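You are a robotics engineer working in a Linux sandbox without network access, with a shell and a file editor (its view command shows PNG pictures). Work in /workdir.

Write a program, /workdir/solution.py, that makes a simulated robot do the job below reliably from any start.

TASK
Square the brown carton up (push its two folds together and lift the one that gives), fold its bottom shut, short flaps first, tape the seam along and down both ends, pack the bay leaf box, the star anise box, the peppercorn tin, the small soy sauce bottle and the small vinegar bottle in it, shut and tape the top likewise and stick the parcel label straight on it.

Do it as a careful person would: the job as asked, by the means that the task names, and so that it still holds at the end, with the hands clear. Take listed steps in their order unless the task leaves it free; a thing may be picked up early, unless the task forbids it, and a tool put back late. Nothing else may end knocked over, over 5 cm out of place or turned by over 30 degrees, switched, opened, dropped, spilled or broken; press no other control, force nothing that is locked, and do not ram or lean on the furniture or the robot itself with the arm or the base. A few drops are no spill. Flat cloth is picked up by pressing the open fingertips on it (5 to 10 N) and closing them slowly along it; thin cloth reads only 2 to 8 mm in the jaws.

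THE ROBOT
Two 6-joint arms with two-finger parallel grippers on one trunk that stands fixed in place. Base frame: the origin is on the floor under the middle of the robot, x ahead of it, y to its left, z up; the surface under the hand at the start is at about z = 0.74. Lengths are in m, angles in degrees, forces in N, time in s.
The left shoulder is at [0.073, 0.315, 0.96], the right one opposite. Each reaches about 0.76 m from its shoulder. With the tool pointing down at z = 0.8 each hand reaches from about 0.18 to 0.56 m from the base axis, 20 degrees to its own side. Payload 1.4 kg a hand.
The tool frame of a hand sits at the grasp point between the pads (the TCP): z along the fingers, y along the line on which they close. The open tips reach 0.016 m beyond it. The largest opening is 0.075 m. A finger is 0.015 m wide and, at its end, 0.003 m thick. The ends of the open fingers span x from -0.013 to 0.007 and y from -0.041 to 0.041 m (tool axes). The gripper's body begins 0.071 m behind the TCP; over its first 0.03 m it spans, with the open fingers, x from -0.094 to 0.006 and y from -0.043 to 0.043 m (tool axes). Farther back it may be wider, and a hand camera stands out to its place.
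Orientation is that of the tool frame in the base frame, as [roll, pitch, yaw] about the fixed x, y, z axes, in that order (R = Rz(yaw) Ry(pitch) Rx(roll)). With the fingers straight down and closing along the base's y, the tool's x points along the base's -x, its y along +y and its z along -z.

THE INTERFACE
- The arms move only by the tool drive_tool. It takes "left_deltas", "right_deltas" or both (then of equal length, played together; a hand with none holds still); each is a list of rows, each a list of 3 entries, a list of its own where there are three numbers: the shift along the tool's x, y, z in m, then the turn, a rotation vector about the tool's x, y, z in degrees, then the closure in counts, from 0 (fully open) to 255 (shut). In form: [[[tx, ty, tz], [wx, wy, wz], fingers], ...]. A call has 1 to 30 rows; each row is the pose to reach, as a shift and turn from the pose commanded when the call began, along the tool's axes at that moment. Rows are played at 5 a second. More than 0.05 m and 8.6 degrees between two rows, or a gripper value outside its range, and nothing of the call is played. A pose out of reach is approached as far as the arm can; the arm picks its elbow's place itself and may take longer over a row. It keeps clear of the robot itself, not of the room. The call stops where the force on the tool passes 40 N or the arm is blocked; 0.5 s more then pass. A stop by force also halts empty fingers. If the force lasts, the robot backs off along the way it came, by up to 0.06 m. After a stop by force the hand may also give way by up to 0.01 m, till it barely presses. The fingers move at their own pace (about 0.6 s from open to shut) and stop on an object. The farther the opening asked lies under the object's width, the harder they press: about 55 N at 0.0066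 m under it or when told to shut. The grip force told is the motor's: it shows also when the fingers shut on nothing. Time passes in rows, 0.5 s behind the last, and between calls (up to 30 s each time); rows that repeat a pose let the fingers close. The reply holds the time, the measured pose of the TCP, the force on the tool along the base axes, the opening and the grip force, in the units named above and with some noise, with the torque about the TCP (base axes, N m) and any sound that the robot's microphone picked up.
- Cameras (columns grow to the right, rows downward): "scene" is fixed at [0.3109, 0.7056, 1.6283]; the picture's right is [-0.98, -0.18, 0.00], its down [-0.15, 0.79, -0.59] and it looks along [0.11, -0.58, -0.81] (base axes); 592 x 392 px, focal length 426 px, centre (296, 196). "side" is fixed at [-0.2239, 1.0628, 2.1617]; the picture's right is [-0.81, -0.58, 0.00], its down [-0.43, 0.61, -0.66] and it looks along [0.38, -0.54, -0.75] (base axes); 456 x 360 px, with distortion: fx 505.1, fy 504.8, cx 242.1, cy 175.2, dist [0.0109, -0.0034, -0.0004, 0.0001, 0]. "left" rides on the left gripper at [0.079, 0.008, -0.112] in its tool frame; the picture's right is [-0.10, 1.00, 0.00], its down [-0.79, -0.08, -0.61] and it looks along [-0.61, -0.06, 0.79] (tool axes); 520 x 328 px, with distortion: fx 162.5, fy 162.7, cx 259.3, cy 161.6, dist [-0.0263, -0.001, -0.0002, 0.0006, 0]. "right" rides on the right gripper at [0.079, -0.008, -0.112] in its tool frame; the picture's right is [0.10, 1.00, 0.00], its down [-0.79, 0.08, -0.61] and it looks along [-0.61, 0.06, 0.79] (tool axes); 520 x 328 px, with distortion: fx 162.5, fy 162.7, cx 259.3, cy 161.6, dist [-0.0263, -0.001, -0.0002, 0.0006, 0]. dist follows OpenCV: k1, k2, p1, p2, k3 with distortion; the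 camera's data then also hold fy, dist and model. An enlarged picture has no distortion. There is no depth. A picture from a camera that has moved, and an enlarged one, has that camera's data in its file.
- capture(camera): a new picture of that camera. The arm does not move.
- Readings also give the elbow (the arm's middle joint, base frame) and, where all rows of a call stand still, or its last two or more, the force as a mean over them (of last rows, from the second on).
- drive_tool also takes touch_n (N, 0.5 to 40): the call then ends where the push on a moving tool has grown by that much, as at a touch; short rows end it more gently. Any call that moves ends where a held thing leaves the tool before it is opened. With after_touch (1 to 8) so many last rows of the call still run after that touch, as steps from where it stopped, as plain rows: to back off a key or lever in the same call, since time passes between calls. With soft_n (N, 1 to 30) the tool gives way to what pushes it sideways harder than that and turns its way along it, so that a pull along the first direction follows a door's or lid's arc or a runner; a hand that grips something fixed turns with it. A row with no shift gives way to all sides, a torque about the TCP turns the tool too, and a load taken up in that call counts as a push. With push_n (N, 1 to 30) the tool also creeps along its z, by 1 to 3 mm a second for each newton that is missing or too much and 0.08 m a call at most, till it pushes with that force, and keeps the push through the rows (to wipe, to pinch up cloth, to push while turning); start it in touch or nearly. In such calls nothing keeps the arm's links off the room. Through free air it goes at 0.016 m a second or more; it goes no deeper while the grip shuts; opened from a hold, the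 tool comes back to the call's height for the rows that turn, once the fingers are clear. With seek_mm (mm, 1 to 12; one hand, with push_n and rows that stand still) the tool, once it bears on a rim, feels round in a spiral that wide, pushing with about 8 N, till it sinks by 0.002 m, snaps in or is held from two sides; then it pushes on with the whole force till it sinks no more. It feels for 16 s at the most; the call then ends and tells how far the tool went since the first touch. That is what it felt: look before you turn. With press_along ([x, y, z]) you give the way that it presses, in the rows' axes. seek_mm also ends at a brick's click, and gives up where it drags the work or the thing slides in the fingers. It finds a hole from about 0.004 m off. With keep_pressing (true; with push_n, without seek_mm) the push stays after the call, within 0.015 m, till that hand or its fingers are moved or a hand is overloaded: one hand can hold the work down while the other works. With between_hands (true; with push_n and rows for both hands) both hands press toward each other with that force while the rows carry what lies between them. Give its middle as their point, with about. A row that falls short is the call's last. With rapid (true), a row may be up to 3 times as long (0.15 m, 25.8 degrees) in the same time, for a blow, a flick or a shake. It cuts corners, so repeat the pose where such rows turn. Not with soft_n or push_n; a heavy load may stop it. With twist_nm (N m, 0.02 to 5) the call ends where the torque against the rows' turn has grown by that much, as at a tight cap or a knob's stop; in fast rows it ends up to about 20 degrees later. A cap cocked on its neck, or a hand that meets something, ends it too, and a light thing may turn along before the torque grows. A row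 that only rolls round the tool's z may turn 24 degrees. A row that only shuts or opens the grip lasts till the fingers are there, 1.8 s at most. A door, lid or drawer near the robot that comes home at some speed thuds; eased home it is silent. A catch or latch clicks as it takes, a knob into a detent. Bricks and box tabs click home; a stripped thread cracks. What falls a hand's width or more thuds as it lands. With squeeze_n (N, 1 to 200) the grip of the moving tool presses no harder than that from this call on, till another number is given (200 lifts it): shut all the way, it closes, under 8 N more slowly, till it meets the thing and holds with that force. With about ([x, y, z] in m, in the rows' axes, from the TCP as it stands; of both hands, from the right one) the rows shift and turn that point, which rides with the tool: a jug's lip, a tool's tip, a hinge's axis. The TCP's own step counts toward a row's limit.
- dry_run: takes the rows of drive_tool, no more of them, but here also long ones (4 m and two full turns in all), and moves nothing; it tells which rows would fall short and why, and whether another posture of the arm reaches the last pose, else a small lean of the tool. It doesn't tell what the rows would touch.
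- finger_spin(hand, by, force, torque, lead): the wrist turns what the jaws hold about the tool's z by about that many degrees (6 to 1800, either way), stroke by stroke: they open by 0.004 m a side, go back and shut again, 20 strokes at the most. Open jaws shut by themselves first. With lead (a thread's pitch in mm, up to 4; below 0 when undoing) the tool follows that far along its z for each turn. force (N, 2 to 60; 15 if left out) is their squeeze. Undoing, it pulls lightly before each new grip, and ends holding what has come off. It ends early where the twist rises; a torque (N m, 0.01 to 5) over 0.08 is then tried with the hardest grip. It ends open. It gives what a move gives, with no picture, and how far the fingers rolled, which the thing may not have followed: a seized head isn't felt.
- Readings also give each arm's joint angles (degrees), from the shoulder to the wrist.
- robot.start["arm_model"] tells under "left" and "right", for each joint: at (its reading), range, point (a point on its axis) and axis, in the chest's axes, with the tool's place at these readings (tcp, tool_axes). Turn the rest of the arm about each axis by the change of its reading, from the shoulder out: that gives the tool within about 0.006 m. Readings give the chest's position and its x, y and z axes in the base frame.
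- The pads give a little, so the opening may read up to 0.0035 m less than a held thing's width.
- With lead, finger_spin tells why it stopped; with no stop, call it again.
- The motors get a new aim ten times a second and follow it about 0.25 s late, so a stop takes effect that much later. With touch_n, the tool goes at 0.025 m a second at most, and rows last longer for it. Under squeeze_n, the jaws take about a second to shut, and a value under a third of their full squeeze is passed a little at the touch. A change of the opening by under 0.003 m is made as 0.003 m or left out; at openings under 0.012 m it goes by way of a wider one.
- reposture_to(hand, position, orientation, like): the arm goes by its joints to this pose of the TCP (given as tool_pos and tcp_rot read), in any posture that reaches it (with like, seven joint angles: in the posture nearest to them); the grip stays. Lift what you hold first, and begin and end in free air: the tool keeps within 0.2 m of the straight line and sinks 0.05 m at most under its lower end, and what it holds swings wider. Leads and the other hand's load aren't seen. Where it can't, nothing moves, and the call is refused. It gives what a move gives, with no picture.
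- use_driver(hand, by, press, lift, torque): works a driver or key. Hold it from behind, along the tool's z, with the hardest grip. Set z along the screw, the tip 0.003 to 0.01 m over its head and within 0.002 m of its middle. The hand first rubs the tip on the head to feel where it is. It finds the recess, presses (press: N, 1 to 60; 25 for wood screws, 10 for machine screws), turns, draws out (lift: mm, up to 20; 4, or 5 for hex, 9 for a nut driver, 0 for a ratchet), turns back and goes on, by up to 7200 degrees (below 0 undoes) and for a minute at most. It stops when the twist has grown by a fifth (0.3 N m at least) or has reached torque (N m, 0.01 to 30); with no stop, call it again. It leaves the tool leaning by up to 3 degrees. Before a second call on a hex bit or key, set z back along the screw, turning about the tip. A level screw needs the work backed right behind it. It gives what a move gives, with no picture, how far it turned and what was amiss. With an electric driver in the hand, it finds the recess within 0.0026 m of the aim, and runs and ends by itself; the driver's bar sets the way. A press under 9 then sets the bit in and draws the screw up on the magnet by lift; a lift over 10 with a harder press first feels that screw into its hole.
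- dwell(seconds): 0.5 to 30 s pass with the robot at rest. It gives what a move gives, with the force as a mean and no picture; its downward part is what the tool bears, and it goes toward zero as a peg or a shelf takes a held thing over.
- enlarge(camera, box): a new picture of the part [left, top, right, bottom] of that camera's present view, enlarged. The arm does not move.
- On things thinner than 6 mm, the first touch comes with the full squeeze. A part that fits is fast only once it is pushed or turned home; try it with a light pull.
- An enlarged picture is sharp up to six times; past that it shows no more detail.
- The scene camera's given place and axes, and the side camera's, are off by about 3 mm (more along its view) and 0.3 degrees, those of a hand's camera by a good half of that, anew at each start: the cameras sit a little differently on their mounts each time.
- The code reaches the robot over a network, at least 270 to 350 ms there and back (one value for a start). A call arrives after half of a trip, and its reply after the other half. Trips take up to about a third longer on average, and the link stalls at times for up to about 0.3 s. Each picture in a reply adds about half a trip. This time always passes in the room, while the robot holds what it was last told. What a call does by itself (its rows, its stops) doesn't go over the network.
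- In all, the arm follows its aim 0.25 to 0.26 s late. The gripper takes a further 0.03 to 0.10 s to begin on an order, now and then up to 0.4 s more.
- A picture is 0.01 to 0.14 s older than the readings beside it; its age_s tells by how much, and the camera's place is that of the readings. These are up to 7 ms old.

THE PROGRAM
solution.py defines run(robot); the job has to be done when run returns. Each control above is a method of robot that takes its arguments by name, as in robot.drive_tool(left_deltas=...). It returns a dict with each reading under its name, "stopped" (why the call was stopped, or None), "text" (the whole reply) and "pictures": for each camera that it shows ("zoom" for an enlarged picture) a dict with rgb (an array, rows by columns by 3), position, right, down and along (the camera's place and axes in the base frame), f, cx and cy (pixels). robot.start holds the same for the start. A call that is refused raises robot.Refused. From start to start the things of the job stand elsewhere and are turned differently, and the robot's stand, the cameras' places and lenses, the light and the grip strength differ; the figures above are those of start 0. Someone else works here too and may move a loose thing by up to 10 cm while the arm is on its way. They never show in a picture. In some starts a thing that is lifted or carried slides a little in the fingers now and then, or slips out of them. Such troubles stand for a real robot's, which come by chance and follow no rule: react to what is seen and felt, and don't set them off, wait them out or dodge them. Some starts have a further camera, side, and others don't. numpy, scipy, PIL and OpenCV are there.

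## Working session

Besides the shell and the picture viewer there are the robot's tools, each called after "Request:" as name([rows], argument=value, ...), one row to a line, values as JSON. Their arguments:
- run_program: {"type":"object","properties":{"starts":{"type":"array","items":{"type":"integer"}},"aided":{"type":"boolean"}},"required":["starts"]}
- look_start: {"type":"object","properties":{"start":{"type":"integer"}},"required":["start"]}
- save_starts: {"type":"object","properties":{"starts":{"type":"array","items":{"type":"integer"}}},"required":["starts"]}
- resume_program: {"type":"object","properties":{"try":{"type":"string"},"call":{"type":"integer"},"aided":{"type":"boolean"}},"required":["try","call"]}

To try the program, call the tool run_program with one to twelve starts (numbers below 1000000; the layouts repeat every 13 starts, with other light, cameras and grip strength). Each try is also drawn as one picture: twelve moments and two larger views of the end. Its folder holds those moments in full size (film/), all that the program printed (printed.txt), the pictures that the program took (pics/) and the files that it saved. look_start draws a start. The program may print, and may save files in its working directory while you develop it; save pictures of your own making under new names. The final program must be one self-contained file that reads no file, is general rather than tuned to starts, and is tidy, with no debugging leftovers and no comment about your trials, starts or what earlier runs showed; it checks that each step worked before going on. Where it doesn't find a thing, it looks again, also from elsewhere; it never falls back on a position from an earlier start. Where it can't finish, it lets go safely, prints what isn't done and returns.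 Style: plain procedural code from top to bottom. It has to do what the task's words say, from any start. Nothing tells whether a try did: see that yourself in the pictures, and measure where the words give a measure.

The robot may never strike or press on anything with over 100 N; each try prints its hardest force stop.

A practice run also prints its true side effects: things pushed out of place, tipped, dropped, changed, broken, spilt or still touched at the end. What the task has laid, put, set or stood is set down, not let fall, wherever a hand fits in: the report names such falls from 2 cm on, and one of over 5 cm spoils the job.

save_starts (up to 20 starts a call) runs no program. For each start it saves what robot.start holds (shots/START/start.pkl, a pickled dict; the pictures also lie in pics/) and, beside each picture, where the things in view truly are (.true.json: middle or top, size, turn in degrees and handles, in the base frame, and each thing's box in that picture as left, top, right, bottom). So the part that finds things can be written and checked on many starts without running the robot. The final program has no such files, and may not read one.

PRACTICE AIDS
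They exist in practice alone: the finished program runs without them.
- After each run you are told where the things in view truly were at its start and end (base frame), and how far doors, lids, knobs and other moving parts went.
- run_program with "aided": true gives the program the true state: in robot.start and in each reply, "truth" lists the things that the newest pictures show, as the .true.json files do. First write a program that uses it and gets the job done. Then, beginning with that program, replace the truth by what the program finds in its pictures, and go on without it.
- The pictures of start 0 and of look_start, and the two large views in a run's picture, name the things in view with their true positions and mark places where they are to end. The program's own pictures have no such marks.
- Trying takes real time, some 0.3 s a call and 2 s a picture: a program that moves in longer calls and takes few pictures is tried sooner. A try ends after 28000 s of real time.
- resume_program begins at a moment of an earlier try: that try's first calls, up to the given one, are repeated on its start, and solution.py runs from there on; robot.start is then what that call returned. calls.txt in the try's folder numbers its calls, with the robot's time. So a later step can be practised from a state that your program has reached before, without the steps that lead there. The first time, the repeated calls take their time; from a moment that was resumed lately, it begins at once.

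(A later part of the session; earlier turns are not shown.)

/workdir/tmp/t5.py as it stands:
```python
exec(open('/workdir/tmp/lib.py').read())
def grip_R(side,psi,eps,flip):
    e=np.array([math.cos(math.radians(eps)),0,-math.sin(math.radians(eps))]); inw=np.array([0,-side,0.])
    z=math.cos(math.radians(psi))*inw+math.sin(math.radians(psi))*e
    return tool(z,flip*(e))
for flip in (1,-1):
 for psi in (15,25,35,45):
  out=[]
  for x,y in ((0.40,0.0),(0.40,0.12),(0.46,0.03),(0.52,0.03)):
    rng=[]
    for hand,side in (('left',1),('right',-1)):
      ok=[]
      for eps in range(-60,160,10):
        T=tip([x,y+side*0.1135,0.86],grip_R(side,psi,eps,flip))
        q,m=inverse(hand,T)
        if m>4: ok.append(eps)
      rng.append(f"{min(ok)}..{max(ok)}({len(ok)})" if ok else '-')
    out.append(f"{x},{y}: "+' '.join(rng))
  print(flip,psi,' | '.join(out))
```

```bash
cd /workdir; cat exp/common.py; cat exp/t5.py; cat src/dbg.py; cat mk.sh last.sh tmp/nl.py
```

```text
TABLE=0.74
def tool(z, xdir):
    z=unit(z); x=unit(np.asarray(xdir,float)-z*np.dot(xdir,z))
    return np.column_stack([x,np.cross(z,x),z])
def tip(p,R,off=(-0.003,0,0.016)):
    return pose(np.asarray(p,float)-R@np.array(off),R)
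def pushc(hand,T,f=(0,0,0)):
    return loaded(hand,T,[(T[:3,3],-np.asarray(f,float))])
def tips(tag,*hands):
    r=S['reply']
    log(f"[{tag}] t={r['time_s']}", *[f"{h} tip={apply(here(h),[-0.003,0,0.016])} lag={np.round((here(h)[:3,3]-S['cmd'][h][:3,3])*1000)} F={r[h+'_contact_force']} w={r[h+'_grip_width']}" for h in hands], [l for l in r['text'].split('\n') if not l.startswith(('left','right','chest','time'))] or '')
def ctr():
    out=[]
    for n,t in S['fresh'].items():
        if n=='brown carton': out.insert(0,f"c={t['centre']} yaw={t['yaw']} tilt={t['tilt']} z={t['foot_top_z']}")
        elif 'now' in t: out.append(''.join(w[0] for w in n.split()[2:]).replace('f','F',1 if 'front' in n else 0)+f"={t['now']:.0f}")
        elif 'carton' in n and 'inside' not in n: out.append(str(t))
    log('   truth', ' '.join(out))
def flat_frame():
    t=S['truth']['brown carton']
    return pose([t['centre'][0],t['centre'][1],TABLE],rot(UP,t['yaw']+90))
def true_blocks():
    out=[block(np.eye(4),[0.22,-1,0.6],[1.2,1,TABLE])]
    for k,t in S['truth'].items():
        if 'size' in t and 'centre' in t and 'carton' not in k:
            h=np.array(t['size'])/2; out.append(block(pose(t['centre'],rot(UP,t['yaw'])),-h,h))
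    out.append(block(pose([0.64,0.03,TABLE],rot([0,1,0],25)),[0,-0.2,0],[0.02,0.2,0.28]))
    return out
def pinchR(s,psi,eps,roll=0,Rc=np.eye(3)):
    e=np.array([math.cos(math.radians(eps)),0,-math.sin(math.radians(eps))])
    z=math.cos(math.radians(psi))*np.array([0,-s,0])+math.sin(math.radians(psi))*e
    return Rc@tool(z,e)@rot(UP,roll)
SIDES=(('left',1),('right',-1))
def both(goals,step=0.025,turn=7,**o):
    rs={h:route(h,g,step,turn) for h,g in goals.items()}
    return play(rs,**o)
def two(tag,p,r=0.22):
    shot(tag,'scene',p,r); a=dict(S['fresh']); shot(tag,'side',p,r*1.1); S['fresh']={**a,**S['fresh']}; log(tag); ctr()
def one(tag,cam,p,r=0.22):
    shot(tag,cam,p,r); log(tag); ctr()
def tipz(h): return apply(here(h),[-0.003,0,0.016])[2]-TABLE
def peek(cam='scene'):
    note_truth(S['robot'].capture(camera=cam))
def shear():
    f=S['fresh']
    for n in ('left','right'):
        if f'brown carton {n} wall' in f: return f[f'brown carton {n} wall']['now']
    return 180-f['brown carton back wall']['now']
def square_up(hold=120,goal=0.45):
    robot=S['robot']; U=-0.02
    C=flat_frame(); Rc=C[:3,:3]; S['C']=C
    RL=Rc@tool([0.3,-0.9,-1],[-1,0,0]); RR=Rc@tool([0.3,0.65,-1],[-1,0,0])
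    def L(v,w): return tip(apply(C,[U,v,w]),RL)
    def R(v,w): return tip(apply(C,[U,v,w]),RR)
    play({'left':route('left',[L(0.13,0.15),L(0.13,0.03)],0.025),'right':route('right',[R(-0.25,0.15),R(-0.27,0.03)],0.025)},{'left':SHUT,'right':SHUT})
    play({'left':route('left',[L(0.13,-0.006)],0.008),'right':route('right',[R(-0.275,-0.006)],0.008)}); tips('down','left','right')
    zl,zr=tipz('left'),tipz('right'); d=C[:3,1]; h=0.008
    play({'left':route('left',[L(0.125,zl+0.002),L(0.104,zl)],0.005),'right':route('right',[R(-0.275,zr+h+0.003),R(-0.266,zr+h+0.003)],0.005)})
    for k in range(3):
        go('right',moved(S['cmd']['right'],0.006*d+UP*(zr+h-tipz('right'))))
    log('h',tipz('right')-zr); tips('touch','left','right')
    sh=np.array([max(0,goal-C[0,3]),0,0])
    if sh[0]>0.005:
        play({h:route(h,[moved(S['cmd'][h],sh)],0.005) for h in HANDS})
        go('right',moved(S['cmd']['right'],UP*(zr+h-tipz('right')))); log('h',tipz('right')-zr)
    TL,TR=here('left'),here('right')
    play({'left':route('left',[pushc('left',TL,-6*d-2*UP)],0.005),'right':route('right',[pushc('right',TR,7*d)],0.005)})
    for f in (13,18,24):
        play({'right':route('right',[pushc('right',moved(TR,0.035*UP+0.002*d),f*d-0.05*f*UP)],0.008),'left':route('left',[pushc('left',TL,-0.85*f*d-2*UP)],0.008)})
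        peek(); th=shear(); log('f',f,th)
        if th>5: break
    def arc(a): return pose(TR[:3,3]+0.15*(1-math.cos(math.radians(a)))*d+(0.15*math.sin(math.radians(a))-0.005-0.012*min(a,90)/90)*UP,rot(Rc[:,0],min(a,70)*0.3)@TR[:3,:3])
    A=np.arange(17.5,124,2.5)
    path=[pushc('right',arc(a),max(3,8-a*0.05)*(d*math.cos(math.radians(min(a,40)*0.6))-UP*math.sin(math.radians(min(a,40)*0.6)))) for a in A]
    lpath=[pushc('left',tip(apply(TL,[-0.003,0,0.016]),rot(Rc[:,0],-np.clip(a-60,0,12))@TL[:3,:3]),-4*d-3*UP) for a in A]
    play({'right':path,'left':lpath}); tips('over','left','right'); peek(); ctr()
    for k in range(0,hold,30): robot.dwell(seconds=30)
    play({'right':[arc(a) for a in np.arange(115,35,-5)]}); peek(); ctr()
def other(h): return 'left' if h=='right' else 'right'
def opening(h): return 0.075*(1-S['grip'][h]/255)
def travel(hand,T,blocks,grip=None,load=None,**o):
    w=max(opening(hand),0.075*(1-grip/255) if grip is not None else 0)
    path,room=passage(hand,S['cmd'][hand],T,blocks,outline(other(hand),S['cmd'][other(hand)]),w,load)
    if room<0.2: log('travel',hand,'room',round(room,2))
    return play({hand:path},None if grip is None else {hand:grip},**o)
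def standing(xy,yaw,h=0.1265): return pose([xy[0],xy[1],TABLE+h],rot(UP,yaw))
def tipnow(h): return apply(here(h),TIP)
def along_plan(A,poses,a):
    k=int(np.clip(np.searchsorted(A,a)-1,0,len(A)-2))
    return blend(poses[k],poses[k+1],(a-A[k])/(A[k+1]-A[k]))
LIFT={'left':0.009,'right':0.002}
def press(B,jobs,off,Rs,look=True):
    """jobs: hand -> (flap, angle, along, radius, force in flap frame, hold); off: hand -> extra shift in the flap frame"""
    goals={}; want={}
    for h,(name,a,al,rad,f,hold) in jobs.items():
        Fr=flap_frame(B,name,a)[:3,:3]
        want[h]=on_flap(B,name,a,al,rad)+LIFT[h]*UP
        goals[h]=[moved(pushc(h,tip(want[h],Rs[h]),Fr@np.array(f,float)),Fr@off[h])]
    both(goals,step=0.008)
    s=''
    for h,(name,a,al,rad,f,hold) in jobs.items():
        e=flap_frame(B,name,a)[:3,:3].T@(tipnow(h)-want[h])
        s+=f" {h[0]}{a} o={np.round(off[h]*1000)} e={np.round(e*1000)}"
        off[h]=np.clip(off[h]-e*([0.4,0,0.7] if hold else [0.4,0.8,0.5]),[-0.01,-0.035,-0.02],[0.01,0.02,0.02])
    if look: peek(); s+=' '+brief()
    log(s.replace('.','').replace('  ',' ') if 0 else ' '.join(s.replace('. ',' ').replace('.]',']').split()))
def lying(C): return C@pose([0,0,0.0785],rot([0,1,0],-90))
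def flap_grip(name,along,beta,eps,flip,deep=0.012,a=0):
    R=rot([1,0,0],-eps)@aim([-math.sin(math.radians(beta)),0,-math.cos(math.radians(beta))],[0,flip,0])
    return flap_frame(np.eye(4),name,a)@pose([along,CARD/2,FLAP-deep],R)
def stand_path(c0,yaw0,c1,yaw1,n=30,lift=0.012,h0=0.0785,h1=0.1265):
    out=[]
    for i in range(n+1):
        s=i/n; a=90*s; sy=s*s*(3-2*s)
        h=h1*math.sin(math.radians(a))+h0*math.cos(math.radians(a))+lift*min(1,4*s)
        xy=np.array(c0[:2])+(np.array(c1[:2])-c0[:2])*s
        out.append(pose([*xy,TABLE+h],rot(UP,yaw0+(yaw1-yaw0)*sy)@rot([0,1,0],a-90)))
    return out
def true_standing(h=0.1265):
    peek(); t=S['truth']['brown carton inside']; return standing(t['top'],(t['yaw']+90+60)%180-60,h)
def fold_plan(B,lower,names,A,extra=(),rad=0.058):
    room=true_blocks(); paths={}
    for h,s in SIDES:
        name=names[h]; short=name in HANDS; o=other(h); out=flap_frame(B,name,0)[:3,1]
        wall=block(standing(B[:2,3],0,B[2,3]-TABLE),[-0.3,-s*0.1,0.2],[0.3,s*0.0,0.5])
        stops=[(on_flap(B,name,max(a,0),0,rad,0.003+(0.035 if a<0 else 0))+LIFT[h]*UP,room+carton_blocks(B,(max(a,0),0) if short else (90,max(a,0)),lower)+[wall],outline(o,paths[o][i]) if o in paths else None) for i,a in enumerate(A)]
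        paths[h],sc=plan(h,stops,lambda i,R:3*np.maximum(R[:,:,2]@out+0.35,0)**2,2.0); log(h,name,'score',round(sc,2),inverse(h,paths[h][0])[0].round(),inverse(h,paths[h][-1])[0].round(),paths[h][0][:3,2].round(2),paths[h][-1][:3,2].round(2))
    return paths
def fold_short(B,lower,look=True):
    A=[-12,0,20,45,70,90,110,125,140]; names={h:h for h in HANDS}
    P=fold_plan(B,lower,names,A); bl=true_blocks()+carton_blocks(B,(0,0),lower)
    for h in ('right','left'): travel(h,P[h][0],bl,grip=SHUT)
    o={h:np.zeros(3) for h in HANDS}
    for a in (0,10,20,30,42,54,66,78,92,106,120,134,138):
        f=np.interp(a,[0,10,40,75,100,140],[0,4.5,5.5,5.5,4.5,3.5])
        press(B,{h:(h,a,0,0.058,(0,-f,0),0) for h in HANDS},o,{h:along_plan(A,P[h],a)[:3,:3] for h in HANDS},look)
    robot=S['robot']; robot.dwell(seconds=5)
    both({h:P[h][:2:-1]+[moved(P[h][3],[0,0,0.04])] for h in HANDS},step=0.015)
def fold_long(B,lower,look=True):
    A=[-12,0,20,45,70,90]; names=dict(left='far',right='near')
    P=fold_plan(B,lower,names,A); bl=true_blocks()+carton_blocks(B,(88,0),lower)
    R=lambda h,a: along_plan(A,P[h],a)[:3,:3]
    Rs=lambda l,r: dict(left=R('left',l),right=R('right',r))
    travel('right',tip(on_flap(B,'near',0,0,0.03,0.04),R('right',0)),bl); travel('left',P['left'][0],bl)
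    o={h:np.zeros(3) for h in HANDS}; Z=(0,0,0); cs=lambda a: math.cos(math.radians(a))
    press(B,dict(left=('far',0,0,0.058,Z,0),right=('near',0,0,0.025,Z,0)),o,Rs(0,0),look)
    for a in (10,20,30,42,54,66,78,90): press(B,dict(left=('far',a,0,0.058,(0,-6,0),0),right=('near',0,0,0.025,(0,-5*cs(a),0),1)),o,Rs(a,0),look)
    o={h:np.zeros(3) for h in HANDS}
    go('right',tip(on_flap(B,'near',0,0,0.03,0.02),R('right',0)),tip(on_flap(B,'near',0,0,0.06,0.02),R('right',0)),step=0.015)
    press(B,dict(left=('far',90,0,0.058,(0,-11,0),1),right=('near',0,0,0.058,Z,0)),o,Rs(90,0),look)
    for a in (10,20,30,42,54,66,78,90,92): press(B,dict(left=('far',90,0,0.058,(0,-11,4*cs(a)),1),right=('near',a,0,0.058,(0,-6,0),0)),o,Rs(90,a),look)
    S['robot'].dwell(seconds=5)
    play({h:[tip(on_flap(B,n,a,0,0.06,0.01)+LIFT[h]*UP,R(h,90)) for a in range(88,20,-6)] for h,n in names.items()})
def brief(end=None):
    f=S['fresh']; t=f.get('brown carton inside'); end=end or S.get('end','bottom')
    s=f"c={t['top'][:2]} y={t['yaw']+90:.0f} " if t else ''
    try: s+=f"sh={shear():.0f} "
    except Exception: pass
    return s+' '.join(f"{n[0]}={f[k]['now']:.0f}" for n in ('left','right','front','back') for k in [f'brown carton {n} {end} flap'] if k in f)
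def heading2(B): return math.degrees(math.atan2(B[1,0],B[0,0]))
def wrench(hand,T,f=(0,0,0),m=(0,0,0)):
    q=inverse(hand,T)[0]; F,p,a=forward(hand,q)
    tau=np.cross(a,T[:3,3]-p)@np.asarray(f,float)+a@np.asarray(m,float)
    return forward(hand,q+np.degrees(tau/STIFF))[0]

def servo(goals,off,look=True,gain=0.7,tag=''):
    """goals: hand -> (T, force, moment, free direction or None)"""
    both({h:[moved(wrench(h,T,f,m),off[h])] for h,(T,f,m,free) in goals.items()},step=0.008)
    s=tag
    for h,(T,f,m,free) in goals.items():
        e=tipnow(h)-apply(T,TIP); s+=f" {h[0]} o={np.round(off[h]*1000)} e={np.round(e*1000)}"
        if free is not None: e=e-free*(e@free)
        off[h]=np.clip(off[h]-gain*e,-0.03,0.03)
    if look: peek(); s+=' '+brief()
    log(' '.join(s.replace('. ',' ').replace('.]',']').split()))
def tip_plan(h,B,name,A,upper,lower,balls,rad=0.058,along=0,opening=0.0):
    room=true_blocks(); out=flap_frame(B,name,0)[:3,1]
    stops=[(on_flap(B,name,max(a,0),along,rad,0.003+(0.035 if a<0 else 0))+LIFT[h]*UP,room+carton_blocks(B,{**upper,name:max(a,0)},lower),balls) for a in A]
    P,sc=plan(h,stops,lambda i,R:3*np.maximum(R[:,:,2]@out+0.35,0)**2,2.0,opening)
    log(h,name,'score',round(sc,2),inverse(h,P[0])[0].round(),inverse(h,P[-1])[0].round())
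    return P
def brace_plan(h,B,name,upper,lower,balls,rad=-0.012):
    room=true_blocks()+carton_blocks(B,upper,lower); F=flap_frame(B,name,0); out=F[:3,1]
    stops=[(on_flap(B,name,0,0,rad,o)+LIFT[h]*UP,room,balls) for o in (0.04,0.003)]
    P,sc=plan(h,stops,lambda i,R:3*np.maximum(R[:,:,2]@out+0.5,0)**2,3.0)
    log(h,'brace',name,'score',round(sc,2),inverse(h,P[1])[0].round(),P[1][:3,2].round(2))
    return P
def push_at(h,B,name,a,R,f,rad=0.058,along=0):
    return tip(on_flap(B,name,a,along,rad)+LIFT[h]*UP,R),-f*flap_frame(B,name,a)[:3,1],(0,0,0),None
def pad_plan(h,B,name,A,upper,lower,balls,rad=0.058,along=0,w=0.04,room=None):
    room=true_blocks() if room is None else room; out=flap_frame(B,name,0)[:3,1]
    k=3*list(FLAPS).index(name)
    def around(a):
        bl=carton_blocks(B,upper,lower); F=flap_frame(B,name,max(a,0))
        return room+bl[:k]+bl[k+2:]+[block(F,[-0.1,-0.02,0.004],[0.1,-0.01,0.07])]
    stops=[(on_flap(B,name,max(a,0),along,rad,0.001+(0.018 if a<0 else 0))+LIFT[h]*UP,around(a),balls) for a in A]
    point=lambda R: TIP+np.outer(np.sign(R[:,:,1]@out),[0,w/2,0])
    def wish(i,R):
        square=1-np.abs(R[:,:,1]@out)
        return (6 if A[i]<50 else 1.5)*square**2+3*np.maximum(R[:,:,2]@out+0.1,0)
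    P,sc=plan(h,stops,wish,2.0,w,point,lambda R: np.abs(R[:,:,1]@out)>0.55)
    return P,sc
def pinch_score(h,B,name,along,beta,flip,a,upper,lower,balls=None,room=(),w=0.004):
    T=B@flap_grip(name,along,beta,0,flip,0.015,a)
    bl=carton_blocks(B,{**upper,name:a},lower); del bl[3*list(FLAPS).index(name)+1]
    return T,ease(h,T[None,:3,3],T[None,:3,:3],bl+list(room),balls,w)[0]

Z3=(0,0,0)
def pad_fold(h,B,name,up,lower,held,Theld,steps,force,A,c,w=0.04,along=0.0):
    """h pushes a flap with a pad while the other hand holds the far flap at Theld"""
    P,sc=pad_plan(h,B,name,A,up,lower,outline(held,Theld),w=w,along=along); log(h,name,'score',round(sc,2),P[1][:3,2].round(2),P[1][:3,1].round(2))
    out=flap_frame(B,name,0)[:3,1]; sgn=np.sign(P[1][:3,1]@out)
    travel(h,moved(P[0],0.04*UP),true_blocks()+carton_blocks(B,up,lower),grip=counts(w)); go(h,P[0],step=0.012)
    off={h:np.zeros(3),held:S['cmd'][held][:3,3]-Theld[:3,3]}
    for a in steps:
        R=along_plan(A,P,a)[:3,:3]; T=moved(tip(on_flap(B,name,a,along,0.058,0.001)+LIFT[h]*UP,R),-sgn*R[:,1]*w/2)
        f=-np.interp(a,*force)*flap_frame(B,name,a)[:3,1]; flat=f*[1,1,0]
        servo({h:(T,f,Z3,None),held:(Theld,-2*UP-flat,Z3,UP)},off,tag=f'{name[0]}{a}')
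        if a in (45,steps[-1]): shot(f'{name}{a}','scene',c,0.22)
    S['robot'].dwell(seconds=2)
    back=[T for T,a in zip(P,A) if 20<a<steps[-1]][::-1]
    both({h:back[:2 if steps[-1]>100 else 9]+[moved(back[1],0.06*UP)],held:[Theld]},step=0.015); peek(); log(brief())
SHORT=((0,12,24,36,48,62,76,90,105,120,134,146,150),([0,12,40,75,100,140],[0,1.5,6.5,6.5,5,5.5]),[-12,0,25,55,75,95,120,145])
LEVEL=((0,12,24,36,48,62,76,90,98),([0,12,40,75,100,140],[0,1.5,6.5,6.5,5,5.5]),[-12,0,25,55,75,98])
LONG=((0,12,24,36,48,62,76,90,96),([0,12,24,40,75,100],[0.5,3.5,6,7.5,7.5,7.5]),[-12,0,25,55,75,92])
def robot_wait(t): S['reply']=S['robot'].dwell(seconds=t)
def lifted(h,T): return moved(T,LIFT[h]*UP)
def pad_plan(h,B,name,A,upper,lower,balls,rad,along=0,w=0.04,room=None):
    room=true_blocks() if room is None else room; out=flap_frame(B,name,0)[:3,1]; k=3*list(FLAPS).index(name); bl=carton_blocks(B,upper,lower)
    around=lambda a: room+bl[:k]+bl[k+2:]+[block(flap_frame(B,name,max(a,0)),[-0.1,-0.02,0.004],[0.1,-0.012,0.07])]
< truncated lines 232-235 >
...[:,:,1]@out); lean=-R[:,:,2]@out
        return (6 if A[i]<50 else 0)*square**2+3*np.maximum(0.1-lean,0)+(6*np.maximum(lean-0.3,0) if A[i]>110 else 0)
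    return plan(h,stops,wish,1.0,w,point,lambda R: R[:,:,1]@out*np.sign(rot(UP,heading(h,B[:3,3]))[:,1]@out)>-0.05 if name in HANDS else np.abs(R[:,:,1]@out)>0.55,0.035)
def pad_fold(h,B,name,up,lower,held,Theld,steps,force,A,c,w=0.04,along=0.0,pinched=False,leave=True,wait=2):
    """h pushes a flap with a pad while the other hand holds at Theld"""
    rad=lambda a: np.interp(a,[90,140],[0.053,0.043])
    P,sc=pad_plan(h,B,name,A,up,lower,outline(held,Theld),rad,w=w,along=along); log(h,name,'score',round(sc,2),P[1][:3,2].round(2),P[1][:3,1].round(2),P[-1][:3,2].round(2),P[-1][:3,1].round(2))
    out=flap_frame(B,name,0)[:3,1]; sgn=np.sign(P[1][:3,1]@out)
    if pinched: fingers(h,counts(w)); go(h,P[0],step=0.012)
    else: travel(h,moved(P[0],0.045*UP),true_blocks()+carton_blocks(B,up,lower),grip=counts(w)); go(h,P[0],step=0.012)
    off={h:np.zeros(3),held:S['cmd'][held][:3,3]-Theld[:3,3]}
    for a in steps:
        R=along_plan(A,P,min(a,A[-1]))[:3,:3]; T=moved(tip(on_flap(B,name,a,along,rad(a),0.001)+LIFT[h]*UP,R),-sgn*R[:,1]*w/2)
        f=-np.interp(a,*force)*flap_frame(B,name,a)[:3,1]; flat=f*[1,1,0]
        servo({h:(T,f,Z3,None),held:(Theld,-2*UP-flat,Z3,UP)},off,tag=f'{name[0]}{a}')
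        if a==76 and max(t['now'] for n,t in S['fresh'].items() if 'flap' in n and {'near':'front','far':'back'}.get(name,name) in n or 'now' in t and 0) <25: raise SystemExit
    shot(f'{name}{a}','side' if 'side' in S['fixed'] else 'scene',c,0.22)
    if leave:
        S['robot'].dwell(seconds=wait)
        back=[T for T,a in zip(P,A) if 50<a<steps[-1]][::-1]
        both({h:back+[moved(back[-1],0.07*UP)],held:[Theld]},step=0.015); peek(); log(brief())
def pinch(h,B,G,bl,squeeze=30):
    T=lifted(h,B@G); travel(h,T@pose([0,0,-0.055]),bl,grip=counts(0.045)); go(h,T,step=0.012); settle(h,T); fingers(h,SHUT,squeeze_n=squeeze); log(h,'pinch',width(h)); return T
def holdR(B,t=38): return B[:3,:3]@aim([0,-math.sin(math.radians(t)),-math.cos(math.radians(t))],[1,0,0])
def roof(B,al=0.04,t=38,up=None,lower=(0,0),force=18,look=True):
    R=holdR(B,t); at=lambda z: lifted('left',tip(apply(B,[0,al,0.054+z]),R))
    travel('left',at(0.095),true_blocks()+carton_blocks(B,up,lower),grip=OPEN); go('left',at(0.06),step=0.015); settle('left',at(0.06))
    off={'left':np.zeros(3)}
    for z,f in ((0.04,2),(0.03,7),(0.02,11),(0.01,14),(0.0,force),(0.0,force)):
        servo({'left':(at(z),-f*UP,Z3,UP if z==0 else None)},off,look,tag=f'roof{z}')
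def tip_fold(h,B,name,up,lower,held,Theld,steps,force,A,c,along=0.0,leave=True,wait=2,rad=0.058):
    P=tip_plan(h,B,name,A,up,lower,outline(held,Theld),rad,along)
    travel(h,P[0],true_blocks()+carton_blocks(B,up,lower),grip=SHUT)
    off={h:np.zeros(3),held:S['cmd'][held][:3,3]-Theld[:3,3]}
    for a in steps:
        job=push_at(h,B,name,a,along_plan(A,P,min(a,A[-1]))[:3,:3],np.interp(a,*force),rad,along)
        servo({h:job,held:(Theld,-2*UP-job[1]*[1,1,0],Z3,UP)},off,tag=f'{name[0]}{a}')
        if a==76 and max(t['now'] for n,t in S['fresh'].items() if 'flap' in n and {'near':'front','far':'back'}.get(name,name) in n or 'now' in t and 0) <25: raise SystemExit
    shot(f'{name}{a}','scene',c,0.22)
    if leave:
        S['robot'].dwell(seconds=wait)
        back=[T for T,a in zip(P,A) if 20<a<steps[-1]][::-1]
        both({h:back+[moved(back[-1],0.03*UP)],held:[Theld]},step=0.015); peek(); log(brief())
def tip_plan(h,B,name,A,upper,lower,balls,rad=0.058,along=0,opening=0.0,room=None):
    room=true_blocks() if room is None else room
    stops=[(on_flap(B,name,max(a,0),along,rad,0.003+(0.035 if a<0 else 0))+LIFT[h]*UP,room+carton_blocks(B,{**upper,name:max(a,0)},lower),balls) for a in A]
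    def wish(i,R):
        F=flap_frame(B,name,max(A[i],0)); t=R[:,:,2]@F[:3,:3]
        return 20*np.maximum(-t[:,2],0)**2+1.0*t[:,0]**2+3*np.maximum(t[:,1]+0.35,0)**2
    P,sc=plan(h,stops,wish,2.0,opening)
    log(h,name,'score',round(sc,2),inverse(h,P[0])[0].round(),inverse(h,P[-1])[0].round(),P[0][:3,2].round(2),P[-1][:3,2].round(2))
    return P
def corner_grip(name,beta,flip,a,side=1,al=0.092,rad=0.056):
    s=side*(1 if name=='near' else -1)
    return flap_grip(name,s*al,s*beta,0,flip,FLAP-rad,a)
def roll_flap(B,name,F,angles,off,B1=None,down=3.0):
    for i,a in enumerate(angles):
        Bs=B if B1 is None else blend(B,B1,(i+1)/len(angles))
        tau=min(0.4,0.015*a) if a>=S.get('maxa',0) else max(0,0.4-0.0125*(S['maxa']-a)); S['maxa']=max(a,S.get('maxa',0))
        f=down*tau/0.4
        servo({'left':(lifted('left',Bs@F(a)),-f*UP,flap_frame(Bs,name,a)[:3,0]*(tau-f*0.056*math.sin(math.radians(a))),UP)},off,tag=f'{name}{a}')

def gun_grip(flip,pitch,x=-0.066): return pose([x,-0.017,-0.003],leaning(0,pitch,180 if flip else 0))
GUN_BALLS=np.vstack([beads([-0.14,-0.017,0],[-0.04,-0.017,0],0.017),[[0.039+0.027*math.cos(a),0.01+0.027*math.sin(a),0,0.029] for a in np.arange(6)*math.pi/3],[[0.1415,-0.0505,z,0.012] for z in (-0.017,0,0.017)],[[0.105,-0.025,z,0.018] for z in (-0.011,0.011)]])
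def gun_load(grip,slack=0.0):
    return np.column_stack([apply(inv(grip),GUN_BALLS[:,:3]),GUN_BALLS[:,3],np.full(len(GUN_BALLS),slack)])
def taping(B,y,z,alpha,x=0.0):
    return B@gun_at([x,y,z],-90,alpha)
def gun_wrench(G,grip,push=(0,0,0)):
    T=G@grip; W=np.array([0,0,4.0]); f=W+push
    return wrench('right',T,f,np.cross(apply(G,[0.02,0,-0.003])-T[:3,3],W)+np.cross(apply(G,ROLLER)-T[:3,3],push))
def gun_blocks(G): return [block(G,[-0.1535,-0.028,-0.018],[-0.026,-0.006,0.018]),block(G,[-0.03,-0.045,-0.029],[0.092,0.063,0.029]),block(G,[0.09,-0.063,-0.029],[0.154,-0.01,0.029])]
def gun_truth():
    peek(); t=S['truth']['red tape gun']; return pose([*t['centre'][:2],0.769],rot(UP,t['yaw']))
def room_no_gun():
    keep=S['truth'].pop('red tape gun'); bl=true_blocks(); S['truth']['red tape gun']=keep; return bl
def take_gun(G,grip,bl):
    T=lifted('right',G@grip); travel('right',T@pose([0,0,-0.07]),bl+gun_blocks(G),grip=counts(0.06)); go('right',T,step=0.015); settle('right',T); fingers('right',SHUT,squeeze_n=200); log('gun',width('right'))
def carry_gun(G,grip,push=(0,0,0),step=0.02): go('right',*[lifted('right',gun_wrench(g,grip,np.array(push,float))) for g in G],step=step,turn=6)
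def gun_err(grip):
    G=moved(here('right'),-LIFT['right']*UP)@inv(grip); t=S['fresh'].get('red tape gun')
    log('  gun read',G[:3,3].round(3),'nose',G[:3,0].round(2),'n',G[:3,2].round(2),'true',t and (t['centre'],t['yaw'],t['tilt']),'w',width('right'))
def said(): return ' '.join(l for l in S['reply']['text'].split('\n') if not l.startswith(('left','right','chest','time')))
def true_roller(B,g):
    t=S['fresh'].get('red tape gun')
    if not t: return None
    G=here('right')@inv(g); c=np.array(t['centre']); d=np.array(t['handles'][0])-c
    R=Rot.align_vectors([unit(d),G[:3,2]],[unit([-0.094,-0.017,0]),[0,0,1]],[100,1])[0].as_matrix()
    return apply(inv(B),c+R@ROLLER)
def roll_to(B,g,y,z,alpha,push,off,free=None,x=0.0,step=0.008,look=True):
    G=taping(B,y,z,alpha,x); R=B[:3,:3]
    go('right',moved(lifted('right',gun_wrench(G,g,R@np.array(push,float))),R@off),step=step,turn=4)
    now=apply(inv(B)@moved(here('right'),-LIFT['right']*UP)@inv(g),ROLLER); e=now-[x,y,z]
    q=inverse('right',S['cmd']['right'])[0]; qm=inverse('right',here('right'))[0]; F,p,a=forward('right',qm); Gm=F@inv(g)
    tau=STIFF*np.radians(q-qm)-np.cross(a,apply(Gm,[0.02,0,-0.003])-p)@[0,0,4.0]; J=np.cross(a,apply(Gm,ROLLER)-p); w=1/np.array([0.7,0.7,0.7,0.1,0.1,0.1])
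    f=R.T@np.linalg.lstsq(J*w[:,None],tau*w,rcond=None)[0]
    s=f"y={y:.3f} z={z:.3f} a={alpha} o={np.round(off*1000)} e={np.round(e*1000)} f={f.round(1)} {said()}"
    if free is not None: e=e-unit(free)*(e@unit(free))
    off[:]=np.clip(off-0.7*e,-0.04,0.04)
    if look:
        peek('side'); s+=' '+brief().split(' sh')[0]; p=true_roller(B,g)
        if p is not None: s+=f" true={np.round(1000*p)}"
    log(' '.join(s.replace('. ',' ').replace('.]',']').split()))

def run(robot):
    resume(robot,'032_start13'); peek()
    C=flat_frame(); c=apply(C,[0,0,0.0785]); B=lying(C)
    bl=true_blocks()+carton_blocks(B,(0,0),(0,0))
    G=lambda e: roof_grip(e,45,-1,-0.04)
    pre=B@pose([0,0,-0.05])@G(32)
    go('left',moved(S['cmd']['left'],[0,0.02,0.03]))
    travel('left',pose([0.3,0.4,0.98],leaning(0,10)),bl)
    travel('right',pre,bl,grip=counts(0.055))
    one('before','scene',c)
    go('right',B@G(32),step=0.008); one('at','scene',c)
    fingers('right',SHUT,squeeze_n=20); tips('shut','right'); one('shut','scene',c)
    path=stand_path(B[:2,3],S['truth']['brown carton']['yaw']+90,(0.42,0.02),0,24)
    es=np.interp(range(25),[0,8,24],[32,10,0])
    for k in range(0,24,6):
        play({'right':[path[i]@G(es[i]) for i in range(k+1,k+7)]}); tips(f'k{k}','right'); one(f'k{k}','scene',c+[0,0,0.05])
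    go('right',moved(S['cmd']['right'],-0.014*UP),step=0.004); one('down','scene',c+[0,0,0.05])
    fingers('right',counts(0.03)); go('right',moved(S['cmd']['right'],0.05*UP)); one('free','scene',c+[0,0,0.05])


LOG = open("log.txt", "w")
SHOTS = []


def log(*a):
    print(*a, file=LOG, flush=True)


def state(tag, *hands):
    r = S["reply"]
    s = f"[{tag}] t={r['time_s']} stop={r['stopped']}"
    for h in hands:
        M, C = here(h), S["cmd"][h]
        s += f"\n   {h} p={M[:3,3]} lag={(M[:3,3]-C[:3,3])*1000} rlag={np.round(rotvec(M[:3,:3]@C[:3,:3].T),1)} F={r[h+'_contact_force']} T={r[h+'_wrist_torque']} w={r[h+'_grip_width']} q={joints(h)}"
    log(s)


def cam_project(c, p):
    d = np.asarray(p, float) - c["position"]
    return np.array([c["cx"] + c["f"] * (d @ c["right"]) / (d @ c["along"]), c["cy"] + c["f"] * (d @ c["down"]) / (d @ c["along"])]), d @ c["along"]


def note_truth(r):
    for t in r.get("truth") or []:
        S.setdefault("truth", {})[t["name"]] = t
    S["fresh"] = {t["name"]: t for t in r.get("truth") or []}


def shot(tag, cam="scene", p=None, radius=0.2, box=None):
    robot = S["robot"]
    if p is not None:
        c = S["fixed"][cam]
        uv, z = cam_project(c, p)
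        h, w = c["shape"]
        ry = min(c["f"] * radius / z, h / 2 - 1)
        rx = min(ry * w / h, w / 2 - 1)
        uv = np.clip(uv, [rx, ry], [w - rx, h - ry])
        box = [uv[0] - rx, uv[1] - ry, uv[0] + rx, uv[1] + ry]
    if box is None:
        r = robot.capture(camera=cam)
        pic = r["pictures"][cam]
    else:
        r = robot.enlarge(camera=cam, box=[int(round(b)) for b in box])
        pic = r["pictures"]["zoom"]
    note_truth(r)
    im = cv2.resize(np.ascontiguousarray(pic["rgb"][..., ::-1]), (592, 392))
    cv2.putText(im, tag, (4, 16), cv2.FONT_HERSHEY_SIMPLEX, 0.55, (0, 255, 255), 2)
    SHOTS.append(im)
    for k in range(0, len(SHOTS), 9):
        ims = SHOTS[k:k + 9]
        n = 3 if len(ims) > 4 else 2
        ims = ims + [np.zeros_like(im)] * (-len(ims) % n)
        cv2.imwrite(f"m{k//9}.jpg", np.vstack([np.hstack(ims[i:i + n]) for i in range(0, len(ims), n)]), [1, 90])
    return pic


def tr(*keys):
    out = []
    for n, t in S["fresh"].items():
        if any(k in n for k in keys) and "inside" not in n:
            if "now" in t:
                out.append(f"{n.replace('brown carton ','')}={t['now']}")
            else:
                out.append(f"{n} c={t['centre']} yaw={t['yaw']} tilt={t['tilt']} z={t.get('foot_top_z')} {t.get('handles','')}")
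    log("   truth:", "; ".join(out))


def dbg_begin(robot, fixed=None):
    import pickle
    S["fixed"] = {}
    for cam in ("scene", "side"):
        pic = (robot.start.get("pictures") or {}).get(cam)
        if pic is None:
            try:
                r = robot.capture(camera=cam)
                pic = r["pictures"][cam]
                note_truth(r)
            except Exception as e:
                continue
        S["fixed"][cam] = dict(pic, shape=pic["rgb"].shape[:2])
    note_truth(robot.start)


def save_state():
    import pickle, copy
    S["history"] = S.get("history", {})
    S["history"][S["reply"]["time_s"]] = copy.deepcopy({k: v for k, v in S.items() if k not in ("robot", "reply", "history", "fixed", "fresh")})
    pickle.dump((S["history"], S.get("fixed")), open("state.pkl", "wb"))


def resume(robot, name):
    import pickle
    hist, fixed = pickle.load(open(f"/workdir/runs/{name}/state.pkl", "rb"))
    S["robot"] = robot
    S["reply"] = robot.start if "left_tool_pos" in robot.start else robot.dwell(seconds=0.5)
    t = max(k for k in hist if k <= S["reply"]["time_s"] + 0.05)
    S.update(hist[t])
    S["fixed"] = fixed
    S["fresh"] = {}
    log("resumed at", S["reply"]["time_s"], "state of", t)
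#!/bin/bash
cd /workdir; cat src/base.py src/kin.py src/move.py src/dbg.py src/body.py src/box.py src/gun0.py exp/common.py "$@" > solution.py; python3 -m py_compile solution.py
#!/bin/bash
d=$(ls -d /workdir/runs/* | sort -V | tail -1); echo $d; cat $d/log.txt; rm -f /workdir/tmp/m?.jpg; cp $d/m*.jpg /workdir/tmp/ 2>/dev/null; tail -n 5 $d/printed.txt | cut -c1-300; date +%T
import glob,pickle,json,sys,time,os
for f in sorted(glob.glob('/workdir/new/[a-y]_*.py')): exec(compile(open(f).read(),f,'exec'))
np.set_printoptions(precision=3,suppress=True,linewidth=220)
log=print
st=pickle.load(open('/workdir/shots/0/start.pkl','rb')); load_arms(st)
def layout(n):
    D={}
    for f in glob.glob(f'/workdir/shots/{n}/pics/*.true.json'):
        for t in json.load(open(f))['things']: D[t['name']]=t
    if 'brown carton' not in D:
        t=D['brown carton inside']; D['brown carton']=dict(centre=list(np.round(np.array(t['top'])+rot(UP,t['yaw']+90)@[0.044,0,-0.076],3)),yaw=t['yaw'])
    return D
def rawpic(path):
    c=json.load(open(path.replace('.png','.json'))); c={k:(np.array(v) if isinstance(v,list) else v) for k,v in c.items()}
    c['rgb']=cv2.imread(path)[...,::-1].copy(); return c
LAY=pickle.load(open('/workdir/tmp/L.pkl','rb'))
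def lay_things(n):
    D=LAY[n]; t=D['brown carton']; C=placed(*t['centre'][:2],TABLE,t['yaw']+90); TH={'carton':C}
    g=D.get('red tape gun'); TH['gun']=placed(*g['centre'][:2],GUN_LYING,g['yaw']) if g else C@placed(0,-0.345,0.029,0)
    l=D['parcel label']; TH['label']=placed(*l['centre'][:2],0.815,l['yaw'])
    TH['board']=pickle.load(open('/workdir/tmp/boards.pkl','rb'))[n]
    for k,gd in GOODS.items():
        if k in D: TH[k]=placed(*D[k]['centre'][:2],0.744+gd['size'][2]/2,D[k]['yaw'])
    return TH
def lay_blocks(TH,but=()):
    bl=[block(pose(),[0.2,-1,0.6],[1.2,1,TABLE]),block(TH['label'],[-0.06,-0.03,-0.075],[0.06,0.087,0.0]),block(TH['label'],[-0.038,-0.057,-0.002],[0.038,0,0.0]),block(TH['board'],[-0.16,-0.21,-0.05],[0.16,0.21,0.003])]
    bl[-1]=block(TH['board'],[-0.212,0,-0.1],[0.212,0.305,0.003])
    if 'gun' not in but: bl+=gun_blocks(TH['gun'])
    return bl+[block(TH[k],-g['size']/2,g['size']/2) for k,g in GOODS.items() if k in TH and k not in but]
```

```bash
cd /workdir; cat exp/f12.py; echo ------; cat exp/f10.py; echo -----; cat exp/f11.py; echo ----; cat exp/g4.py; echo ----; cat exp/g6.py; echo; cat tmp/su.py | head -60
```

```text
def run(robot):
    resume(robot,'049_start13'); lower=(0,0)
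    B=standing((0.41,0.0),8); c=B[:3,3]+[0,0,0.05]; peek(); log(brief()); up=dict(left=0,right=0,far=0,near=0)
    bl=lambda: true_blocks()+carton_blocks(B,up,lower)
    pad_fold('left',B,'left',up,lower,'right',here('right'),*SHORT,c,pinched=True,along=-0.028,wait=10); up['left']=88
    B=true_standing(); F=lambda a: corner_grip('far',80,1,a); T=pinch('left',B,F(0),bl(),55); shot('pinch','side',c,0.22)
    pad_fold('right',B,'right',up,lower,'left',here('left'),*LEVEL,c,pinched=True,along=0.028,leave=False); up['right']=88
    off={'left':np.zeros(3)}; S['maxa']=0
    roll_flap(B,'far',F,(12,24,36,45),off)
    shot('far45','side',c,0.22); go('right',moved(S['cmd']['right'],[0,-0.02,0.09]),step=0.015); up['far']=45
    travel('right',pose([0.33,-0.3,0.98],leaning(0,10)),bl(),grip=OPEN)
    roll_flap(B,'far',F,(56,66,76,80),off); shot('far80','side',c,0.22); robot_wait(10)
    roll_flap(B,'far',F,(62,46),off)
    fingers('left',counts(0.025)); go('left',S['cmd']['left']@pose([0,0,-0.055]),step=0.015); shot('far','side',c,0.22); log(brief())
    B=true_standing(); F=lambda a: corner_grip('near',80,-1,a); T=pinch('left',B,F(0),bl(),55); shot('pinch','side',c,0.22)
    off={'left':np.zeros(3)}; S['maxa']=0
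    roll_flap(B,'near',F,(12,24,36,48,58,68,76,80),off); shot('near80','side',c,0.22); robot_wait(10)
    roll_flap(B,'near',F,(62,46),off); B1=standing((0.45,-0.06),22)
    roll_flap(B,'near',F,(46,46,46),off,B1)
    fingers('left',counts(0.025)); go('left',S['cmd']['left']@pose([0,0,-0.055]),step=0.015); shot('near','side',c,0.22); log(brief()); up['near']=45
    B=true_standing(); roof(B,up=up); two('roof',c)
------

def run(robot):
    resume(robot,'049_start13'); lower=(0,0)
    B=standing((0.41,0.0),8); c=B[:3,3]+[0,0,0.05]; peek(); log(brief()); up=dict(left=0,right=0,far=0,near=0)
    bl=lambda: true_blocks()+carton_blocks(B,up,lower)
    pad_fold('left',B,'left',up,lower,'right',here('right'),*SHORT,c,pinched=True,along=-0.028,wait=20); up['left']=88
    B=true_standing(); F=lambda a: flap_grip('far',-0.045,-45,0,1,0.015,a); T=pinch('left',B,F(0),bl(),55)
    pad_fold('right',B,'right',up,lower,'left',here('left'),*LEVEL,c,pinched=True,along=0.028,leave=False); up['right']=88
    off={'left':np.zeros(3)}
    for a in (12,24,36,45): servo({'left':(lifted('left',B@F(a)),-3*UP,flap_frame(B,'far',a)[:3,0]*0.25,UP)},off,tag=f'far{a}')
    shot('far45','side',c,0.22); go('right',moved(S['cmd']['right'],[0,-0.02,0.09]),step=0.015); up['far']=45
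    B=true_standing(); log(brief()); pad_fold('right',B,'near',up,lower,'left',here('left'),*LONG,c,along=-0.04); up['near']=50
    travel('right',pose([0.33,-0.3,0.98],leaning(0,10)),bl(),grip=OPEN)
    B=true_standing(); B1=standing((0.43,-0.03),22); off={'left':np.zeros(3)}
    for s,a in ((0.5,55),(1,63),(1,70),(1,55),(1,42)):
        Bs=blend(B,B1,s); servo({'left':(lifted('left',Bs@F(a)),-4*UP,flap_frame(Bs,'far',a)[:3,0]*(0.3 if a!=42 else 0.1),UP)},off,tag=f'far{a}')
        if a==70: shot('far70','side',c,0.22); robot_wait(10)
    fingers('left',counts(0.025)); go('left',S['cmd']['left']@pose([0,0,-0.055]),step=0.015); shot('far','side',c,0.22); log(brief()); up['far']=40
    B=true_standing(); roof(B,up=up); two('roof',c)
-----

def run(robot):
    resume(robot,'050_start13'); lower=(0,0)
    B=true_standing(); c=B[:3,3]+[0,0,0.05]; log(brief()); up=dict(left=90,right=88,far=45,near=0)
    bl=lambda: true_blocks()+carton_blocks(B,up,lower)
    F=lambda a: flap_grip('far',-0.045,-45,0,1,0.015,a)
    tip_fold('right',B,'near',up,lower,'left',here('left'),*LONG,c,along=0.0,rad=0.05); up['near']=50
    travel('right',pose([0.33,-0.3,0.98],leaning(0,10)),bl(),grip=OPEN)
    B=true_standing(); B1=standing((0.43,-0.03),22); off={'left':np.zeros(3)}
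    for s,a in ((0.5,55),(1,63),(1,70),(1,55),(1,42)):
        Bs=blend(B,B1,s); servo({'left':(lifted('left',Bs@F(a)),-4*UP,flap_frame(Bs,'far',a)[:3,0]*(0.3 if a!=42 else 0.1),UP)},off,tag=f'far{a}')
        if a==70: shot('far70','side',c,0.22); robot_wait(10)
    fingers('left',counts(0.025)); go('left',S['cmd']['left']@pose([0,0,-0.055]),step=0.015); shot('far','side',c,0.22); log(brief()); up['far']=40
    B=true_standing(); roof(B,up=up); two('roof',c)
----

def run(robot):
    resume(robot,'055_start13'); B=true_standing(); c=B[:3,3]+[0,0,0.05]
    bl=room_no_gun()+carton_blocks(B,(90,90),(0,0))
    G=gun_truth(); g0=gun_grip(0,30); take_gun(G,g0,bl)
    G1=pose([0.367,-0.30,0.769],rot(UP,-65))
    carry_gun([moved(G,0.025*UP),moved(G1,0.025*UP),moved(G1,0.004*UP)],g0); go('right',lifted('right',moved(G1,-0.002*UP)@g0),step=0.005)
    fingers('right',counts(0.06)); go('right',S['cmd']['right']@pose([0,0,-0.08]),step=0.02)
    shot('turned','side',G1[:3,3],0.25); gun_err(g0)
    G=gun_truth(); g1=gun_grip(1,10); take_gun(G,g1,bl); shot('regrasp','side',G1[:3,3],0.25); gun_err(g1)
    carry_gun([moved(G,0.07*UP)],g1); shot('lift','side',G1[:3,3],0.25); gun_err(g1)
    G2=taping(B,-0.17,0.0,88)
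    travel('right',lifted('right',gun_wrench(G2,g1)),bl,load=gun_load(g1))
    two('ready',apply(B,[0,-0.12,0.1]),0.25); gun_err(g1); shot('hand','right')
----

def run(robot):
    resume(robot,'059_start13'); B=true_standing(); g=gun_grip(1,10); off=np.array([-0.031,-0.034,-0.03]); c=apply(B,[0,0.06,0.05]); Y=0.1255; Z=0.066
    for y,a in ((0.005,75),(0.02,75)): roll_to(B,g,y,Z+0.006,a,(0,3,-5),off,UP)
    T=here('left'); go('left',T,moved(T,B[:3,:3]@[0,0.03,0.04]),step=0.01); two('free',c,0.15)
    go('left',moved(T,B[:3,:3]@[0,0.22,0.05]))
    for y,a in ((0.04,70),(0.06,64),(0.08,58),(0.10,52),(0.115,48),(0.13,45)): roll_to(B,g,y,Z+0.006,a,(0,3,-5),off,UP)
    shot('edge','side',c,0.15); shot('edge','left')
    B=true_standing()
    for y,z in ((0.14,0.06),(0.135,0.045),(0.13,0.03),(0.13,0.015)): roll_to(B,g,y,z,45,(0,0,-3),off,(0,1,0))
    two('down',c,0.15)
    for a in (55,65,75,85): roll_to(B,g,0.128,0.012,a,(0,-1,-3),off,(0,1,0))
    two('cut',c,0.15)

exec(open('/workdir/tmp/nl.py').read())
W=(0.41,0.0,8); res={}
opts=[(h,al,sl,fl,t0) for h in HANDS for al in (-0.03,0.0,0.03,0.06) for sl in (0,15,30,45,60,70) for fl in (1,-1) for t0 in (20,30,40)]
room=[block(pose(),[0.2,-1,0.6],[1.2,1,TABLE])]
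cases=[(x,y,w) for x in (0.39,0.41,0.43) for y,w in ((0,0),(0.05,0),(0.2,0),(0.05,15),(0,-15))]
for n in cases:
    C=placed(n[0],n[1],TABLE,n[2]); sc={}
    for h in HANDS:
        O=[o for o in opts if o[0]==h]; s=-SIDE[h]; tot=np.ones(len(O))
        for k in (-1,0,0.5,0.75,1):
            u=max(k,0); B=tipped(C[:2,3]+u*(np.array(W[:2])-C[:2,3]),yaw_of(C)+u*(W[2]-yaw_of(C)),90*u,0.01*(u>0))
            T=np.array([backed(B@flap_grip('far',0,s*al,s*sl,fl,0.014,t0*(u==0)),0.06*(k<0)) for _,al,sl,fl,t0 in O])
            tot=np.minimum(tot,np.minimum(ease(h,T,room,(),0.05 if k<=0 else 0.004),ease(h,T,carton_blocks(B,OPEN,OPEN,'far'),(),0.05 if k<=0 else 0.004,spare=0.012,touch=0.0)))
        sc.update(zip(O,tot))
    res[n]=sc; print(n,[(o,round(sc[o],2)) for t in (20,30,40) for o in [max((o for o in sc if o[4]==t),key=sc.get)]])
```

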